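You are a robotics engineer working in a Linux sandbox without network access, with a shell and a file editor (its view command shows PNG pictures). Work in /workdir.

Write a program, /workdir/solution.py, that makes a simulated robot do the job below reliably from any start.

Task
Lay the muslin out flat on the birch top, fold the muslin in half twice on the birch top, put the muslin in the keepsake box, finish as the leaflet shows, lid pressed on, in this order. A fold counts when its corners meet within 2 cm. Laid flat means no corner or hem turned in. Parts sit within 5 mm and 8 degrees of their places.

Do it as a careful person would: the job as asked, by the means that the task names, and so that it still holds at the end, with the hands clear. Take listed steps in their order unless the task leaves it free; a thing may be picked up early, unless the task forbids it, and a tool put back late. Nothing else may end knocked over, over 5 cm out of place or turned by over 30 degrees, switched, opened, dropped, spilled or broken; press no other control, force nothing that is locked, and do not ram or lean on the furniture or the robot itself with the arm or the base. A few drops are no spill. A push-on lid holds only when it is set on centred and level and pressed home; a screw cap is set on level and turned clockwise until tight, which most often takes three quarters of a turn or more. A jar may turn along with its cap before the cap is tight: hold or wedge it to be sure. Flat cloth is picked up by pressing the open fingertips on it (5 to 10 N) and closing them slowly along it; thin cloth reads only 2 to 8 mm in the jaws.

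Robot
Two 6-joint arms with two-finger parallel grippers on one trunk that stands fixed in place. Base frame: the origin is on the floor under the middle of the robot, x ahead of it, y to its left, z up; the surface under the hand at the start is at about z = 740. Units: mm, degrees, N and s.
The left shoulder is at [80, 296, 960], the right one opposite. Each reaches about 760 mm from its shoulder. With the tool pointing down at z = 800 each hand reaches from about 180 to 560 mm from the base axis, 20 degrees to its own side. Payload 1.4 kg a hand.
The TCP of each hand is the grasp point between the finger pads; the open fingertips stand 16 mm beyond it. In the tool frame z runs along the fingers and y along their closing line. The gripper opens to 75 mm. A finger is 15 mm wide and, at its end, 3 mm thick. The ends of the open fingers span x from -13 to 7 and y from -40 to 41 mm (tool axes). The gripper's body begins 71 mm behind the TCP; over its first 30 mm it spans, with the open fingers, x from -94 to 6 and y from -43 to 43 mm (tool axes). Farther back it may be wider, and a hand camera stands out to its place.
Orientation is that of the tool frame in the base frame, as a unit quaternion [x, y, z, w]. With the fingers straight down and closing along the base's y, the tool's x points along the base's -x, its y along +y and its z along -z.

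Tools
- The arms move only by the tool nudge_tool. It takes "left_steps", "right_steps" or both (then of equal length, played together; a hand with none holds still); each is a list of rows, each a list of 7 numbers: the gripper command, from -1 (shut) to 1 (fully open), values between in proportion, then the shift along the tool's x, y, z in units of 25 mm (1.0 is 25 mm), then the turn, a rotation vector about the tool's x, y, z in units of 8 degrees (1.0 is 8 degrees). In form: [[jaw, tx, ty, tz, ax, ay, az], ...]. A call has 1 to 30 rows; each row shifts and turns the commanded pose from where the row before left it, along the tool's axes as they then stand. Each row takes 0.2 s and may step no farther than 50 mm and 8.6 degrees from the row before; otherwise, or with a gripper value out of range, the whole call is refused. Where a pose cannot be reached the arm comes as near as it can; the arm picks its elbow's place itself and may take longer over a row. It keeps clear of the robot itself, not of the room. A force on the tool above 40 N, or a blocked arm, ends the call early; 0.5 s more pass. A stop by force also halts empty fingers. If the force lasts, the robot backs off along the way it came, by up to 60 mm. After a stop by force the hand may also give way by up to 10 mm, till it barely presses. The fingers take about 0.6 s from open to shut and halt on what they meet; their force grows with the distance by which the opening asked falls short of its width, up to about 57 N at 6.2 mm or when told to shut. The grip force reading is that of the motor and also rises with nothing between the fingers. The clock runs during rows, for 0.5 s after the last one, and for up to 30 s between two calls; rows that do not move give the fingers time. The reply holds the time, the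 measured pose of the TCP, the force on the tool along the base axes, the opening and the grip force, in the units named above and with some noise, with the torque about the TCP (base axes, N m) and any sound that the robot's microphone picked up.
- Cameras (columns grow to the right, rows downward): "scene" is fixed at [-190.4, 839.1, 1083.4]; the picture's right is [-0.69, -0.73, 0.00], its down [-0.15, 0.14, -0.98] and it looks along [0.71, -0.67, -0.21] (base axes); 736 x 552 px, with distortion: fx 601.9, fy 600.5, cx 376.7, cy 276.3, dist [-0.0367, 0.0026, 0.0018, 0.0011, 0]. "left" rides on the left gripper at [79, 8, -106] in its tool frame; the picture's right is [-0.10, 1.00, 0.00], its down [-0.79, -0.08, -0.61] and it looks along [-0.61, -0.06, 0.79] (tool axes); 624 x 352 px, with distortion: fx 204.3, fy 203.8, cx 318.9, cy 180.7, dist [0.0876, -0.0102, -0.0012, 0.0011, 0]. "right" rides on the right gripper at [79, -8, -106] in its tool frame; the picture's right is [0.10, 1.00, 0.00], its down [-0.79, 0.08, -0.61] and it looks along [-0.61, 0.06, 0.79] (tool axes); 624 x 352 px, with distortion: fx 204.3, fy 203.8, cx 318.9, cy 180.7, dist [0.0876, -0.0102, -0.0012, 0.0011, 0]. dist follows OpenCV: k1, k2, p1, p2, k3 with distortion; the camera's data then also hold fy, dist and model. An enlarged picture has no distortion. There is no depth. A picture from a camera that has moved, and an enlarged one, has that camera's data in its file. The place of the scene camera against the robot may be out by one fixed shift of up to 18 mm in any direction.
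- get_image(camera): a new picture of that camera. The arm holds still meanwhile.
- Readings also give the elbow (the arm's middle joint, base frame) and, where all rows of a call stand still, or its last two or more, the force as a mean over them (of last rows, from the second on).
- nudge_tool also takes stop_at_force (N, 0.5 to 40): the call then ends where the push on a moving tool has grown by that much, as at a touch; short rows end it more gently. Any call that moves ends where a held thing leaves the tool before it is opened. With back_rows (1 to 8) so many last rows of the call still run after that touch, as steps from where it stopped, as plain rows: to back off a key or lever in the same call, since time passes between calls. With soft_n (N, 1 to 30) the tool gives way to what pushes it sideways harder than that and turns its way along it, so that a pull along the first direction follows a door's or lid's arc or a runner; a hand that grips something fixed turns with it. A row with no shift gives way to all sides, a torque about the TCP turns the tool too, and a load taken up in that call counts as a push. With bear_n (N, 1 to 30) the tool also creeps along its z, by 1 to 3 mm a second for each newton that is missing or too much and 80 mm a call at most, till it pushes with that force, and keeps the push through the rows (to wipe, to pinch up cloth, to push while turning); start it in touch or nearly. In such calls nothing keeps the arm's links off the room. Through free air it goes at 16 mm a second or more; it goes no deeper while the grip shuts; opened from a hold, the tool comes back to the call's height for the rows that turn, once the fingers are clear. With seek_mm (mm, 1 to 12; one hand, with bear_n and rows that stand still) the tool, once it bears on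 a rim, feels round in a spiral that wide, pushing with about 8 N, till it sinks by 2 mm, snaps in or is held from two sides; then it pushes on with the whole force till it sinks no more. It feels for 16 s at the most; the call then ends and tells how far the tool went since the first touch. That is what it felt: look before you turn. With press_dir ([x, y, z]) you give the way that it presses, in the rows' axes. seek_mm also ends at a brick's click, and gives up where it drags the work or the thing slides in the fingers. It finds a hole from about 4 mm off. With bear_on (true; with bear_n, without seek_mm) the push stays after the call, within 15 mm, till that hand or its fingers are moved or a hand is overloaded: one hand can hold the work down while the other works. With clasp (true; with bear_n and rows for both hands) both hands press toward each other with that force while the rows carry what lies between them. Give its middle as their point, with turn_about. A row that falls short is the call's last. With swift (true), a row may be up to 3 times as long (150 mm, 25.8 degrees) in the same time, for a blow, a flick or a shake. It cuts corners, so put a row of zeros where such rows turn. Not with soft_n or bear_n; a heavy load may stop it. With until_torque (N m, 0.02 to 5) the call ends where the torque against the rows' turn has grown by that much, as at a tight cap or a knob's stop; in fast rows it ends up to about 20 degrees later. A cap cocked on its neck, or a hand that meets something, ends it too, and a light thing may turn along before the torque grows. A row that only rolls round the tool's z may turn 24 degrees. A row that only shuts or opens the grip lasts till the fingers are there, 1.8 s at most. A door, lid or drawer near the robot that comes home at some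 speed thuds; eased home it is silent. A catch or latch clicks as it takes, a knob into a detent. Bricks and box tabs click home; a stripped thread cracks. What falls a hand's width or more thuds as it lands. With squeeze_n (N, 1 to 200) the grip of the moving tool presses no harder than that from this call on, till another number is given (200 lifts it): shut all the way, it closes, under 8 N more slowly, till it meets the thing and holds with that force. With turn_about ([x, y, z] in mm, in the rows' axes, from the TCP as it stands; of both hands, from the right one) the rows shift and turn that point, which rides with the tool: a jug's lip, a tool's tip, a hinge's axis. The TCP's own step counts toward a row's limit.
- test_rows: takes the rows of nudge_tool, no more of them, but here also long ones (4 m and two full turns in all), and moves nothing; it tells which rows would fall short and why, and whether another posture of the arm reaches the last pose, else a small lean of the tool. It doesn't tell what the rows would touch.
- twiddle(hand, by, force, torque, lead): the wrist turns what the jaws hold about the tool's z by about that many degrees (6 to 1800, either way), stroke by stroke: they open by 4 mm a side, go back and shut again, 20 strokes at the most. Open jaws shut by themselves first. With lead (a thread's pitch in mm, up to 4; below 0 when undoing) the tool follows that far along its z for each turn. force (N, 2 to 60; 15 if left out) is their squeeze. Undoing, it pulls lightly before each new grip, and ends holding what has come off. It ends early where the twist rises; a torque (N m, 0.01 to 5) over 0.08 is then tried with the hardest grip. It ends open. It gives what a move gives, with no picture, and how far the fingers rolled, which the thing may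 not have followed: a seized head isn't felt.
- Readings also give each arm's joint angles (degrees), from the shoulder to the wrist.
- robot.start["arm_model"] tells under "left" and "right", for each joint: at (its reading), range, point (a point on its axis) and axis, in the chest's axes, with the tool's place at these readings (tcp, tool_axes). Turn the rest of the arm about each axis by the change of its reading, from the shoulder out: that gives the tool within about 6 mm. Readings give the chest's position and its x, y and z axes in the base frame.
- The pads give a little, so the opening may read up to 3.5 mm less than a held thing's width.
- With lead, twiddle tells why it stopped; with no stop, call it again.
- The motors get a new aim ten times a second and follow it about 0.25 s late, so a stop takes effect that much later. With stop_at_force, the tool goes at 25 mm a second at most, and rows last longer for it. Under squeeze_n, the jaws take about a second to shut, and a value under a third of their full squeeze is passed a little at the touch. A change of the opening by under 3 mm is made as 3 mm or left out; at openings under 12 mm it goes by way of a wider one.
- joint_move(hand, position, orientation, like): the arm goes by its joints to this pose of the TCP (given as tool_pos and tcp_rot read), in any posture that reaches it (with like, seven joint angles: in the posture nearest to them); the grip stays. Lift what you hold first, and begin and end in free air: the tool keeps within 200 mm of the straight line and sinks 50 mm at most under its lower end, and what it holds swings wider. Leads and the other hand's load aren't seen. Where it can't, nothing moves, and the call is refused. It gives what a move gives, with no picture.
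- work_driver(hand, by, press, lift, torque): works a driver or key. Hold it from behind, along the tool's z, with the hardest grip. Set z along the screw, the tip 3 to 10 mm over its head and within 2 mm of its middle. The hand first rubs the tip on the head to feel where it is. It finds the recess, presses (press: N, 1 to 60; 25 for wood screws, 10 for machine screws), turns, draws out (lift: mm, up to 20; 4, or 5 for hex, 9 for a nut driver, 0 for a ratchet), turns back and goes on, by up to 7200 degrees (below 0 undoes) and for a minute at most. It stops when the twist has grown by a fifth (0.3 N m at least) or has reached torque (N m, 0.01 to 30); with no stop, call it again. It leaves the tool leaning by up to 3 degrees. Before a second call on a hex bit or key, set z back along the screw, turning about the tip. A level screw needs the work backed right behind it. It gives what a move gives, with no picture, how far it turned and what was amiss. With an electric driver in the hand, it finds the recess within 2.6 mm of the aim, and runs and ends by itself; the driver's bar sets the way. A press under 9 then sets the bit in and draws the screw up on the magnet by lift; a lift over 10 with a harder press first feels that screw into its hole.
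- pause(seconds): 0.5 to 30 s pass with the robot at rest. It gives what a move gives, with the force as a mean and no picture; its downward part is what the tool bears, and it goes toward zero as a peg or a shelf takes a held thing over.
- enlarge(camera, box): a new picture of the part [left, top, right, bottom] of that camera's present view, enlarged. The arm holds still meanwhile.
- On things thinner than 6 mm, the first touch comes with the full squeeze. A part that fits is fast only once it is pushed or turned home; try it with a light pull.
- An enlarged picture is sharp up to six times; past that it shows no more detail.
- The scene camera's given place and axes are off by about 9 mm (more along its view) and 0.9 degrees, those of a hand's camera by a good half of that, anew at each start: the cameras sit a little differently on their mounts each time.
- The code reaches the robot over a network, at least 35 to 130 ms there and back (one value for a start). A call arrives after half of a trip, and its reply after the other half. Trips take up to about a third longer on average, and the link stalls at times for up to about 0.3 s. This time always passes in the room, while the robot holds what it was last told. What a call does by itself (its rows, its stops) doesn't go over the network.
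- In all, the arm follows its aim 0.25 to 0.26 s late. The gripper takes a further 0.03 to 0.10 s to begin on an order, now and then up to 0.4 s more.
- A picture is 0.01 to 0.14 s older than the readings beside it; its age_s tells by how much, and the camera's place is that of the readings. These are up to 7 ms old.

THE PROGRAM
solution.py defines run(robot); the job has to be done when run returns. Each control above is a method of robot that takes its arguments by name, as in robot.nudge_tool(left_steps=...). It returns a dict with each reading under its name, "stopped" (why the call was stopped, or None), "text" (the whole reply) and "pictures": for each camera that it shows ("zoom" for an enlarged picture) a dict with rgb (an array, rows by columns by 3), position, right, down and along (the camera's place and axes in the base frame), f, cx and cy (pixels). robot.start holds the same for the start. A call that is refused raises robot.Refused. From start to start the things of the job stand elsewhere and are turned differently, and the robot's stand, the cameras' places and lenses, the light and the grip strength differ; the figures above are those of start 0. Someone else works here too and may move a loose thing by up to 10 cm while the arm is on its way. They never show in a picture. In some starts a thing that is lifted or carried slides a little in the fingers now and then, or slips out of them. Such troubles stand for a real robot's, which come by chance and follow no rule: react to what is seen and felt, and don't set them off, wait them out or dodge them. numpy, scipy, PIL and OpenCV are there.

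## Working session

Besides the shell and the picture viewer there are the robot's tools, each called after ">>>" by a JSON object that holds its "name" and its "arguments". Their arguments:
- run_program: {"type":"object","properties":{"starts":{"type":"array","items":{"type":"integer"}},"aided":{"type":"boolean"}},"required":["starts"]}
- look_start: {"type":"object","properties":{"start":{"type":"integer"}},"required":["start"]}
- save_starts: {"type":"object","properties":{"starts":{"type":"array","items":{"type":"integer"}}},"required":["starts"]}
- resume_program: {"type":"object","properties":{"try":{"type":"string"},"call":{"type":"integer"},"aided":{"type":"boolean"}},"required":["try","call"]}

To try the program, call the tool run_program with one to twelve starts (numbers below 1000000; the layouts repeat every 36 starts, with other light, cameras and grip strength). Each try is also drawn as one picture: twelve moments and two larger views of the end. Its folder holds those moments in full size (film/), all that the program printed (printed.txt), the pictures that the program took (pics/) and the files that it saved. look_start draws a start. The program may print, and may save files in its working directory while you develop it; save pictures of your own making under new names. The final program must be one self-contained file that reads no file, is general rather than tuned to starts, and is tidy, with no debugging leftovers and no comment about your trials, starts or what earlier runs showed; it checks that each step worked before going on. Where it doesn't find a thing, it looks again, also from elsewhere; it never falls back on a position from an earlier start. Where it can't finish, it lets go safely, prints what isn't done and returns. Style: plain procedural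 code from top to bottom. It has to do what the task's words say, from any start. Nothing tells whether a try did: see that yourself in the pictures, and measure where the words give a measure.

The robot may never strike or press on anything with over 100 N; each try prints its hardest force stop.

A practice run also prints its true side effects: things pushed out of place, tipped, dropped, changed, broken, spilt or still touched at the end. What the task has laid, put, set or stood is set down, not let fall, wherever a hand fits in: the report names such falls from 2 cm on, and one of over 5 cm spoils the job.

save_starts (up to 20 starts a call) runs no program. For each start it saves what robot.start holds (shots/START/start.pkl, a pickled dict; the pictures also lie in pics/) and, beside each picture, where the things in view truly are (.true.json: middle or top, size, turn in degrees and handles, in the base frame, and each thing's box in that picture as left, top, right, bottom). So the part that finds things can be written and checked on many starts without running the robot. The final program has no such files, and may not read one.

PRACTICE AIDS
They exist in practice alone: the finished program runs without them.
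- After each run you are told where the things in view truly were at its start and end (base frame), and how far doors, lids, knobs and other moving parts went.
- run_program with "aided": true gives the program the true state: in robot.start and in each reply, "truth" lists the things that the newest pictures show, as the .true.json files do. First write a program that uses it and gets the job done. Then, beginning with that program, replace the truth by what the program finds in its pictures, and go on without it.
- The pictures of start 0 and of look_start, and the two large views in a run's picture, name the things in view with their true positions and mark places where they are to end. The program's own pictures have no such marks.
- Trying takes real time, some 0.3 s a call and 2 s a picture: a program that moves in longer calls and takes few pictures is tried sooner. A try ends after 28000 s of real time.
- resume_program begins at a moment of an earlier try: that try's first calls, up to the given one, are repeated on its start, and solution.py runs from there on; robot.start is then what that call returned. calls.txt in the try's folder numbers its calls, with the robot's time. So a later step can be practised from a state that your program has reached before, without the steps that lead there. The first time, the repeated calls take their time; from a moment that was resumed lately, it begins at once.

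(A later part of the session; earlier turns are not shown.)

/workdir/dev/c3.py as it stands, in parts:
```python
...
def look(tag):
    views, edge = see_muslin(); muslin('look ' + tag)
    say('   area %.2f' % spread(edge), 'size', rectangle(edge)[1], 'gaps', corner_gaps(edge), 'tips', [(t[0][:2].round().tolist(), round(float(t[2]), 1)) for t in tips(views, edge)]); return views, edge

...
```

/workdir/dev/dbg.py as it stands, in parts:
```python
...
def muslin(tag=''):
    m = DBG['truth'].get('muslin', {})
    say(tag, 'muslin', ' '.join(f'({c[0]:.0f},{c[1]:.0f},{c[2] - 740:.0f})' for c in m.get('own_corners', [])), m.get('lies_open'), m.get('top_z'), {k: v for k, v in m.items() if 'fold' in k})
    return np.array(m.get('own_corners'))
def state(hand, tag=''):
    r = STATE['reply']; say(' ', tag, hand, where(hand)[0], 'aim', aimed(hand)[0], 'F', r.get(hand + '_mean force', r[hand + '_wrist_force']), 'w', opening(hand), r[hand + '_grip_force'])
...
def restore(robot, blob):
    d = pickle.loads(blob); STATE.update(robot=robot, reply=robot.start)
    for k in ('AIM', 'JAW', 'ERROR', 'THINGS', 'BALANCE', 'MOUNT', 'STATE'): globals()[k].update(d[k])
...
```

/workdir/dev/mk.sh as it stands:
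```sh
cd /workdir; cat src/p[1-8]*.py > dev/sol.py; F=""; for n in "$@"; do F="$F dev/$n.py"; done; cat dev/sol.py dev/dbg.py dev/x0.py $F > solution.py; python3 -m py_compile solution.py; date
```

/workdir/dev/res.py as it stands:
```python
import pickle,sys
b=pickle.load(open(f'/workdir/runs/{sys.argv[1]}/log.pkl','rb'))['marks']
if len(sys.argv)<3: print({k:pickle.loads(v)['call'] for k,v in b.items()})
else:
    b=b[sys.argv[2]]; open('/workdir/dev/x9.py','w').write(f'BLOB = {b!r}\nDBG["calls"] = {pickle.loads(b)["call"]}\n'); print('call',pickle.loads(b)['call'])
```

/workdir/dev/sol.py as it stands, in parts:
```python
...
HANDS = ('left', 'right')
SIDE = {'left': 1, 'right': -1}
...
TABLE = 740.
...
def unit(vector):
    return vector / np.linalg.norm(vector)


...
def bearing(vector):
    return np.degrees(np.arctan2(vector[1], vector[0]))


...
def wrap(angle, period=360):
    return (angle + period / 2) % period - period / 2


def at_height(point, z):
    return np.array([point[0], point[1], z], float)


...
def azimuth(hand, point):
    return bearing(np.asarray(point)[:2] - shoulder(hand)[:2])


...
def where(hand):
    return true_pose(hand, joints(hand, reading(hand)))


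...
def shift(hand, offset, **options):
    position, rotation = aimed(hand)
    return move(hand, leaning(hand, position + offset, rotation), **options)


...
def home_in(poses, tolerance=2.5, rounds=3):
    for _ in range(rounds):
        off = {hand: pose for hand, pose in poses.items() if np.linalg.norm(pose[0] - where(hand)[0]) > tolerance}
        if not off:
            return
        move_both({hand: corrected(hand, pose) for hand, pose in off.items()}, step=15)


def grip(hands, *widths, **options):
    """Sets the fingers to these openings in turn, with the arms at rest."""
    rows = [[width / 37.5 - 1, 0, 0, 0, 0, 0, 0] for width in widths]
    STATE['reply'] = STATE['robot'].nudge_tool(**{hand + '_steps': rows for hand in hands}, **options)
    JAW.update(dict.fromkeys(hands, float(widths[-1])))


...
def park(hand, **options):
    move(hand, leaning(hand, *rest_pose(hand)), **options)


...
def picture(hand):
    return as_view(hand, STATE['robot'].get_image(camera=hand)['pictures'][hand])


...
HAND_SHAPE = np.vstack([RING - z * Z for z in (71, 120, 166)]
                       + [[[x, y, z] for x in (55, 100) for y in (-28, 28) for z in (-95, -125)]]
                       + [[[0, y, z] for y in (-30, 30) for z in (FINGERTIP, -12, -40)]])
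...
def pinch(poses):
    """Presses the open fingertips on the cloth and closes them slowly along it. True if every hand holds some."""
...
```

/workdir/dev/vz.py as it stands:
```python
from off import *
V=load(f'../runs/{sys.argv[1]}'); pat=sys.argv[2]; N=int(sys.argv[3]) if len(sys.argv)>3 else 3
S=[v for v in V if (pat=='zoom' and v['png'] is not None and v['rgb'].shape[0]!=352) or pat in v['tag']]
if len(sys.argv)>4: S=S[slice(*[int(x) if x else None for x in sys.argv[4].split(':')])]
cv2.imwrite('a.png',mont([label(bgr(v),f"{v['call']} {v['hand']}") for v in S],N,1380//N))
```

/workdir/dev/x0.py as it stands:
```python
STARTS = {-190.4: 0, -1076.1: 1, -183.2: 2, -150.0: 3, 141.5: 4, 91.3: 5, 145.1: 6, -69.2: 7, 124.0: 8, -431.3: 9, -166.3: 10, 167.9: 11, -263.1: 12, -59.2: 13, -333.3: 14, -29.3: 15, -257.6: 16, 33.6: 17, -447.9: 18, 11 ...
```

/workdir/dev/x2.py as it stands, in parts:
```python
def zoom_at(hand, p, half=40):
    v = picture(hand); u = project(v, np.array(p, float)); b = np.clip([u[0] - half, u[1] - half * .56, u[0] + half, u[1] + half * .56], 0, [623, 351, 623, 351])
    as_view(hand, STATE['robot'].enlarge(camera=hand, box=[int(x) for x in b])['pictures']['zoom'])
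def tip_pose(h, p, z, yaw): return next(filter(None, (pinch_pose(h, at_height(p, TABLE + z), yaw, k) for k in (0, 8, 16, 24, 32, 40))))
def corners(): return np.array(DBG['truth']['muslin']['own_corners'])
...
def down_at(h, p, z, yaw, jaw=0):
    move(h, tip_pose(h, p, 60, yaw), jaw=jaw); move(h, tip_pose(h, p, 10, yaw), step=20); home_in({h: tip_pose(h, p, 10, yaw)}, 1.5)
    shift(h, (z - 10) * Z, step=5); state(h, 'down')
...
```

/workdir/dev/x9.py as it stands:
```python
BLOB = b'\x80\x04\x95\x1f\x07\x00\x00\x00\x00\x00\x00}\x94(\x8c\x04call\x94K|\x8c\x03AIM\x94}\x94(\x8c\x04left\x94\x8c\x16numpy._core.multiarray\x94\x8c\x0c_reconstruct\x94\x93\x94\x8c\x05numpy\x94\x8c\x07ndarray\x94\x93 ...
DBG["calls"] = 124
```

View /workdir/dev/a.png

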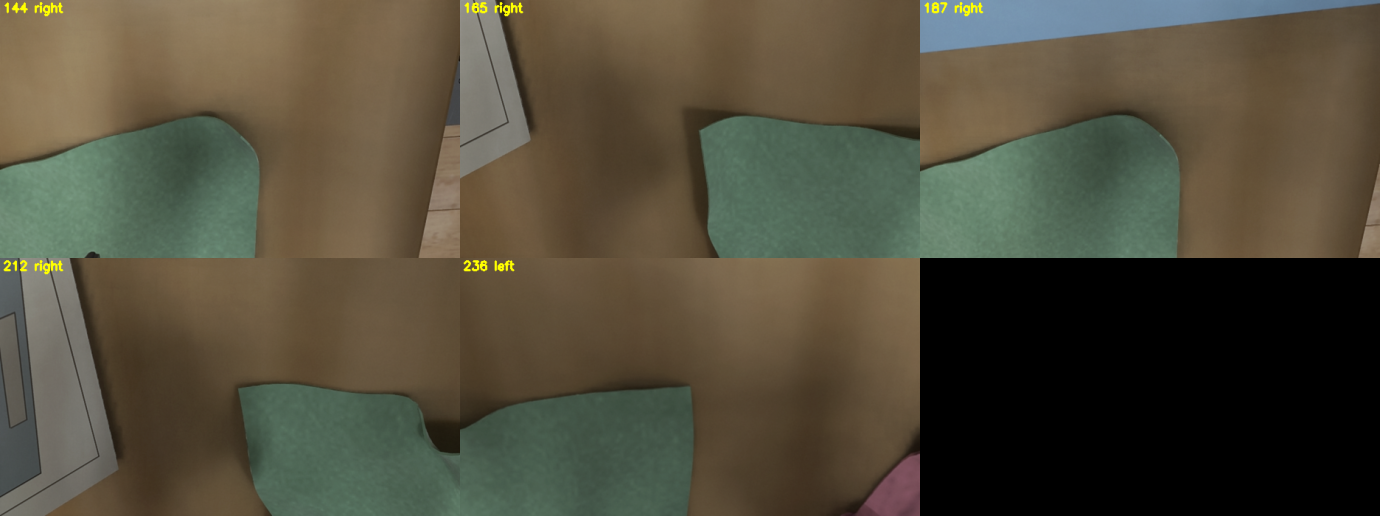

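```bash
cd /workdir
python3 dev/res.py 020_start0 look8 && cat > dev/e17.py <<'E'
def trial(k, b, opening_, height, shut=0):
    global PINCH
    picture('right'); C = corners(); mid = at_height(C.mean(0), TABLE); h = 'left' if C[k, 1] > mid[1] else 'right'; body = 1 if C[k, 0] < mid[0] else -1
    PINCH = opening_; p = tip_pose(h, C[k] + [body * b, -14 * SIDE[h], 0], 0, -85 * SIDE[h]); muslin(f'trial {k} {b} {opening_} {height}')
    ok = pinch({h: p}); state(h, 'pinched'); shift(h, np.array([-body * 15, 0, 35.]), step=15, rest=1); zoom_at(h, where(h)[0] - 12 * Z, 75); muslin('  up')
    shift(h, np.array([-body * 10, 0, height - 49.]), step=15); grip([h], 75); shift(h, 30 * Z, rest=1); zoom_at(h, corners()[k], 75); muslin('  released'); shift(h, 100 * Z); park(h)
def main(robot):
    restore(robot, BLOB)
    trial(0, -3, 38, 25); trial(2, -3, 38, 5); trial(1, 3, 38, 25); trial(3, 3, 26, 25); trial(0, 8, 38, 25); trial(2, -8, 45, 25); look('end')
E
bash dev/mk.sh x1 c3 x2 x9 e17
```

```text
call 207
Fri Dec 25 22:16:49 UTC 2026
```

>>> {"name": "resume_program", "arguments": {"try": "020_start0", "call": 207, "aided": true}}

```text
start 0: the program ran to its end; ended at 366 s after 79 calls; force stops 0; side effects: muslin is still touched; picture: runs/025_start0/film.png
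truly, at the start (base frame, mm): muslin middle [444.0, 51.0, 758.0], its own corners [[354.0, 88.0, 747.0], [394.0, 5.0, 741.0], [508.0, -1.0, 742.0], [453.0, 124.0, 741.0]], 21% lying open; birch top top [536.0, -5.0, 740.0], turned -90.0 degrees; keepsake box inside top [375.0, 315.0, 744.0], turned -90.0 degrees; little tray middle [563.0, -230.0, 756.0], turned -98.0 degrees; tooth tin middle [582.0, -390.0, 757.0], turned 61.0 degrees; toy brick middle [463.0, -378.0, 758.0], turned -91.0 degrees; keepsake lid middle [376.0, -148.0, 769.0], turned -102.0 degrees; room light switch middle [300.0, -483.0, 1150.0], slid to -0.0 (shut 0.0, open 4.0); keepsake box middle [375.0, 315.0, 775.0], turned -90.0 degrees; lid board middle [434.0, -245.0, 743.0], turned -98.0 degrees
truly, at the end (base frame, mm): muslin middle [372.0, 90.0, 747.0], its own corners [[251.0, 206.0, 794.0], [250.0, -49.0, 748.0], [519.0, -32.0, 741.0], [489.0, 238.0, 742.0]], 93% lying open; birch top top [536.0, -5.0, 740.0], turned -90.0 degrees; little tray middle [563.0, -230.0, 756.0], turned -98.0 degrees; tooth tin middle [582.0, -390.0, 757.0], turned 61.0 degrees; toy brick middle [463.0, -378.0, 758.0], turned -91.0 degrees; keepsake lid middle [311.0, -242.0, 769.0], turned -90.0 degrees; keepsake box middle [374.0, 367.0, 775.0], turned -91.0 degrees; room light switch middle [300.0, -483.0, 1150.0], slid to -0.0 (shut 0.0, open 4.0); lid board middle [434.0, -245.0, 743.0], turned -98.0 degrees
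truly, parts that move: room light switch slides from 0 (shut) to 4 (open) mm: -0 at the start, -0 to -0 on the way, -0 at the end; pink kit box left front ear turns from 90 (shut) to 0 (open) degrees: -0 at the start, -0 to -0 on the way, -0 at the end; pink kit box left back ear turns from 90 (shut) to 0 (open) degrees: 0 at the start, 0 to 0 on the way, 0 at the end; pink kit box left lid wing turns from 90 (shut) to 0 (open) degrees: 0 at the start, 0 to 0 on the way, 0 at the end; pink kit box left side turns from 90 (shut) to 0 (open) degrees: -0 at the start, -0 to -0 on the way, -0 at the end; pink kit box front wall turns from 90 (shut) to 0 (open) degrees: -0 at the start, -0 to -0 on the way, -0 at the end; pink kit box back wall turns from 90 (shut) to 0 (open) degrees: -0 at the start, -0 to -0 on the way, -0 at the end; pink kit box lid turns from 90 (shut) to 0 (open) degrees: -0 at the start, -0 to -0 on the way, -0 at the end
EXC RuntimeError: the left hand cannot reach [235. 197. 777.]
```

```bash
cd /workdir/dev && cut -c1-150 ../runs/025_start0/out.txt | grep -v seen; python3 vz.py 025_start0 zoom 4
```

```text
[208 t282] trial 0 -3 38 25 muslin (286,230,6) (283,-44,6) (551,-50,1) (554,216,1) 0.97 751.0 {}
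[214 t290]   pinched left [283.6 216.8 764.8] aim [281.  216.7 765.3] F [2.9, -1.9, -2.9] w 1.6 57.0
[217 t291]   up muslin (271,226,55) (266,-34,6) (538,-22,1) (511,243,1) 0.93 795.0 {}
[222 t294]   released muslin (242,229,13) (265,-35,5) (535,-16,1) (504,247,1) 0.96 753.0 {}
[225 t299] trial 2 -3 38 5 muslin (242,229,13) (265,-35,5) (535,-16,1) (504,247,1) 0.96 753.0 {}
[232 t308]   pinched right [532.8  -5.9 756.6] aim [536.2  -7.  768.4] F [-0.1, 0.1, -1.3] w 1.6 56.8
[235 t309]   up muslin (254,209,10) (297,-58,6) (543,-12,48) (517,246,2) 0.96 788.0 {}
[240 t313]   released muslin (257,203,10) (307,-63,6) (573,-13,2) (520,246,1) 0.98 750.0 {}
[243 t318] trial 1 3 38 25 muslin (257,203,10) (307,-63,6) (573,-13,2) (520,246,1) 0.98 750.0 {}
[249 t327]   pinched right [310.1 -52.5 760.2] aim [307.2 -51.3 766.2] F [2.7, 3.5, -1.7] w 1.6 57.2
[252 t328]   up muslin (246,194,8) (297,-59,46) (540,-48,1) (517,220,2) 0.93 792.0 {}
[257 t332]   released muslin (248,202,9) (270,-62,11) (534,-53,2) (517,217,2) 0.97 752.0 {}
[260 t336] trial 3 3 26 25 muslin (248,202,9) (270,-62,11) (534,-53,2) (517,217,2) 0.97 752.0 {}
[266 t345]   pinched left [509.4 204.6 758.3] aim [510.6 203.  762.6] F [-2.6, 0.8, -0.7] w 0.0 44.1
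[269 t347]   up muslin (255,209,9) (267,-60,9) (535,-54,2) (525,218,2) 0.98 750.0 {}
[274 t351]   released muslin (255,209,9) (267,-60,9) (535,-54,2) (525,218,2) 0.98 750.0 {}
[277 t355] trial 0 8 38 25 muslin (255,209,9) (267,-60,9) (535,-54,2) (525,218,2) 0.98 750.0 {}
[283 t364]   pinched left [263.2 197.4 765.2] aim [260.5 196.5 766.5] F [1.1, -1.5, -3.3] w 1.6 56.9
[286 t366]   up muslin (251,206,54) (250,-49,8) (519,-32,1) (489,238,2) 0.93 797.0 {}
[286 t366] Traceback (most recent call last):
  File "solution.py", line 856, in run
    try: main(Proxy(robot))
         ~~~~^^^^^^^^^^^^^^
  File "solution.py", line 1006, in main
    trial(0, -3, 38, 25); trial(2, -3, 38, 5); trial(1, 3, 38, 25); trial(3, 3, 26, 25); trial(0, 8, 38, 25); trial(2, -8, 45, 25); look('end')
                                                                                         ~~~~~^^^^^^^^^^^^^^
  File "solution.py", line 1003, in trial
    shift(h, np.array([-body * 10, 0, height - 49.]), step=15); grip([h], 75); shift(h, 30 * Z, rest=1); zoom_at(h, corners()[k], 75); muslin('  relea
    ~~~~~^^^^^^^^^^^^^^^^^^^^^^^^^^^^^^^^^^^^^^^^^^^^^^^^^^^^^
  File "solution.py", line 243, in shift
    return move(hand, leaning(hand, position + offset, rotation), **options)
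                      ~~~~~~~^^^^^^^^^^^^^^^^^^^^^^^^^^^^^^^^^^^
  File "solution.py", line 135, in leaning
    raise RuntimeError(f'the {hand} hand cannot reach {np.round(position)}')
RuntimeError: the left hand cannot reach [235. 197. 777.]

[286 t366] end; real 101
```

View /workdir/dev/a.png

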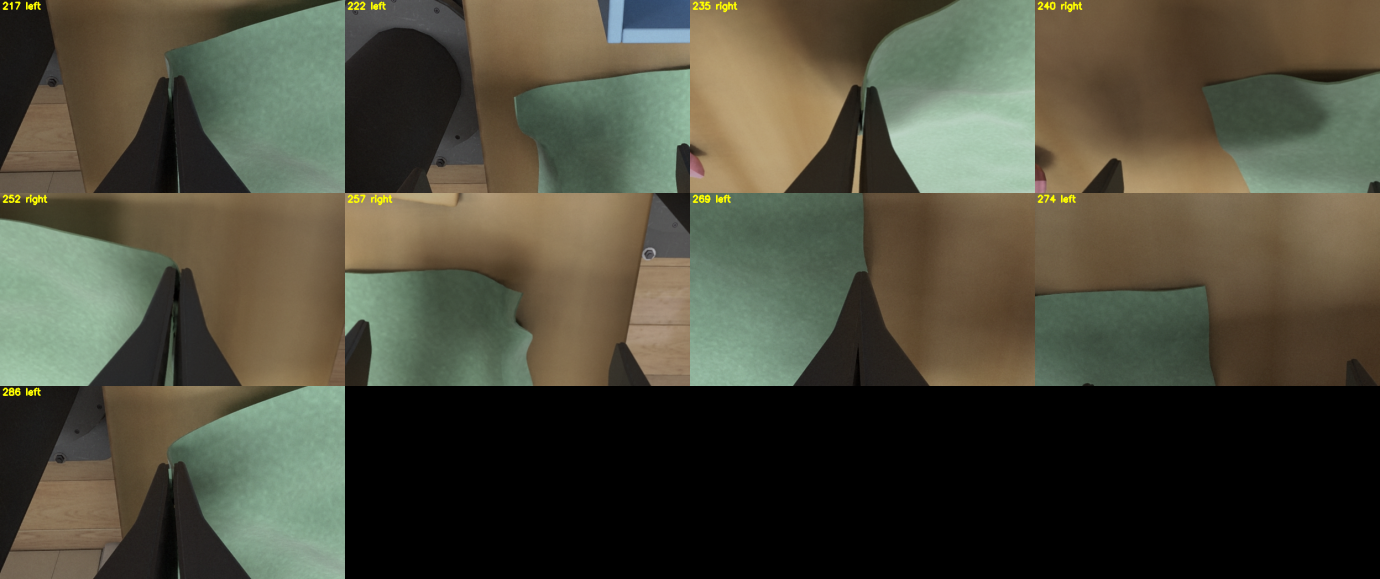

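```bash
cd /workdir
python3 dev/res.py 023_start22 flipped && cat > dev/e18.py <<'E'
def hover(k, z=4, inside=8):
    picture('right'); C = corners(); mid = at_height(C.mean(0), TABLE); out = unit(at_height(C[k] - mid, 0)); h = 'left' if C[k, 1] > mid[1] else 'right'; park(HANDS[h == 'left'])
    a = at_height(C[k], TABLE) - inside * out; yaw = wrap(bearing(out) + 90 - azimuth(h, a), 180) + azimuth(h, a)
    down_at(h, a, -6, yaw, 60); z0 = where(h)[0]; home_in({h: (z0 + z * Z, where(h)[1])}, 1, 5); state(h, 'hover'); grip([h], 0); state(h, 'shut')
    shift(h, 30 * Z + 10 * out, step=15, rest=1); zoom_at(h, where(h)[0] - 12 * Z, 75); muslin('  up')
    shift(h, -14 * Z + 10 * out, step=10); grip([h], 75); shift(h, 30 * Z, rest=1); zoom_at(h, corners()[k], 75); muslin('  released'); shift(h, 100 * Z); look('after')
def main(robot):
    restore(robot, BLOB)
    hover(1, 4, 0); hover(0, 4, 0); hover(1, 4, 0); hover(0, 4, 0)
E
bash dev/mk.sh x1 c3 x2 x9 e18
```

```text
call 124
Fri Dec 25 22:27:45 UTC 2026
```

>>> {"name": "resume_program", "arguments": {"try": "023_start22", "call": 124, "aided": true}}

```text
start 22: the program ran to its end; ended at 258 s after 96 calls; force stops 0; side effects: none; picture: runs/026_start22/film.png
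truly, at the start (base frame, mm): muslin middle [480.0, 44.0, 760.0], its own corners [[392.0, 55.0, 746.0], [423.0, 11.0, 741.0], [543.0, -6.0, 742.0], [512.0, 146.0, 741.0]], 23% lying open; birch top top [536.0, -5.0, 740.0], turned -90.0 degrees; keepsake box inside top [375.0, 315.0, 744.0], turned -90.0 degrees; little tray middle [582.0, -243.0, 756.0], turned -89.0 degrees; tooth tin middle [545.0, -422.0, 756.0], turned -76.0 degrees; toy brick middle [389.0, -373.0, 758.0], turned -166.0 degrees; keepsake lid middle [369.0, -190.0, 768.0], turned -80.0 degrees; lid board middle [456.0, -277.0, 743.0], turned -89.0 degrees; keepsake box middle [375.0, 315.0, 775.0], turned -90.0 degrees
truly, at the end (base frame, mm): muslin middle [447.0, 21.0, 742.0], its own corners [[589.0, -102.0, 753.0], [333.0, -112.0, 756.0], [301.0, 145.0, 741.0], [572.0, 165.0, 741.0]], 96% lying open; birch top top [536.0, -5.0, 740.0], turned -90.0 degrees; keepsake box inside top [375.0, 366.0, 744.0], turned -90.0 degrees; little tray middle [582.0, -243.0, 756.0], turned -89.0 degrees; tooth tin middle [545.0, -422.0, 756.0], turned -76.0 degrees; toy brick middle [389.0, -373.0, 758.0], turned -166.0 degrees; keepsake lid middle [307.0, -238.0, 768.0], turned -89.0 degrees; keepsake box middle [375.0, 366.0, 775.0], turned -90.0 degrees; lid board middle [456.0, -277.0, 743.0], turned -89.0 degrees; leaflet middle [736.0, -267.0, 873.0], turned -90.0 degrees
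truly, parts that move: room light switch slides from 0 (shut) to 4 (open) mm: -0 at the start, -0 to -0 on the way, -0 at the end
```

```bash
cd /workdir/dev && cut -c1-150 ../runs/026_start22/out.txt | grep -v seen; python3 vz.py 026_start22 zoom 4
```

```text
[131 t169]   down right [322.4 -32.8 753.9] aim [316.9 -32.6 746.5] F [0.3, -0.6, 4.3] w 59.7 0.0
[136 t173]   hover right [319.  -35.9 755.4] aim [318.5 -31.6 760.9] F [0.9, -0.3, -1.8] w 59.8 0.0
[137 t174]   shut right [318.2 -35.8 755.7] aim [318.5 -31.6 760.9] F [1.45, 0.56, -1.08] w 1.6 49.6
[140 t176]   up muslin (556,-44,15) (316,-40,47) (288,213,1) (560,224,1) 0.95 787.0 {}
[145 t179]   released muslin (547,-53,15) (302,-51,18) (280,206,1) (553,216,1) 0.97 758.0 {}
[149 t185] look after muslin (547,-53,15) (302,-51,18) (280,206,1) (553,216,1) 0.97 758.0 {}
[149 t185]    area 0.99 size [272.3 274.5] gaps [ 4.  22.5  3.7 12.9] tips [([287.0, -39.0], 3.8), ([314.0, -62.0], 4.0), ([547.0, -50.0], 1.4), ([549
[155 t194]   down right [547.5 -54.3 754.3] aim [546.6 -53.2 746.8] F [-8.3, -4.1, 1.8] w 59.7 0.1
[160 t198]   hover right [546.6 -55.  755. ] aim [547.2 -52.9 760.8] F [-4.9, -2.4, -0.5] w 59.7 0.1
[161 t199]   shut right [546.3 -54.6 760.9] aim [547.2 -52.9 760.8] F [-2.89, -1.15, -0.5] w 1.6 50.6
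[164 t201]   up muslin (552,-57,44) (322,-70,17) (296,186,1) (566,201,1) 0.94 784.0 {}
[169 t204]   released muslin (583,-76,12) (332,-78,17) (304,178,1) (574,194,1) 0.96 757.0 {}
[173 t209] look after muslin (583,-76,12) (332,-78,17) (304,178,1) (574,194,1) 0.96 757.0 {}
[173 t209]    area 0.98 size [274.5 274.2] gaps [ 6.  22.  10.1  6.9] tips [([319.0, -65.0], 4.1), ([586.0, -69.0], 2.0), ([571.0, 190.0], 1.5), ([306
[179 t219]   down right [335.3 -75.4 758.6] aim [331.5 -81.  744.9] F [0.6, 1.1, 6.1] w 59.6 0.1
[184 t223]   hover right [334.6 -75.9 759.9] aim [331.7 -81.1 759.9] F [1.2, 2.4, -1.1] w 59.6 0.1
[185 t224]   shut right [331.4 -78.9 758.8] aim [331.7 -81.1 759.9] F [1.67, 1.54, -0.8] w 1.5 50.1
[188 t226]   up muslin (572,-86,12) (324,-86,46) (294,168,1) (565,185,1) 0.95 786.0 {}
[193 t229]   released muslin (566,-93,12) (312,-98,16) (287,161,1) (559,178,1) 0.97 756.0 {}
[197 t235] look after muslin (566,-93,12) (312,-98,16) (287,161,1) (559,178,1) 0.97 756.0 {}
[197 t235]    area 1.00 size [275.4 279.2] gaps [ 5.9  7.   7.2 12.2] tips [([305.0, -111.0], 1.6), ([568.0, -87.0], 0.9), ([555.0, 174.0], 1.6), ([28
[203 t244]   down right [568.3 -92.7 757.4] aim [564.9 -91.4 746.4] F [-0.6, -0.5, 1.5] w 59.6 0.0
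[207 t247]   hover right [567.9 -92.6 760.6] aim [566.2 -91.1 756.7] F [-9.6, -4.4, 1.1] w 59.6 0.0
[208 t249]   shut right [568.  -92.5 760.8] aim [566.2 -91.1 756.7] F [-1.98, -1.18, 0.64] w 1.0 50.4
[211 t250]   up muslin (568,-95,22) (320,-102,16) (293,156,1) (565,169,1) 0.96 762.0 {}
[216 t253]   released muslin (589,-102,13) (333,-112,16) (301,145,1) (572,165,1) 0.96 756.0 {}
[220 t258] look after muslin (589,-102,13) (333,-112,16) (301,145,1) (572,165,1) 0.96 756.0 {}
[220 t258]    area 1.01 size [278.8 288.4] gaps [ 7.9  4.  10.1 16.7] tips [([320.0, -135.0], 1.5), ([594.0, -96.0], 2.2), ([568.0, 164.0], 1.5), ([30
[220 t258] end; real 127
```

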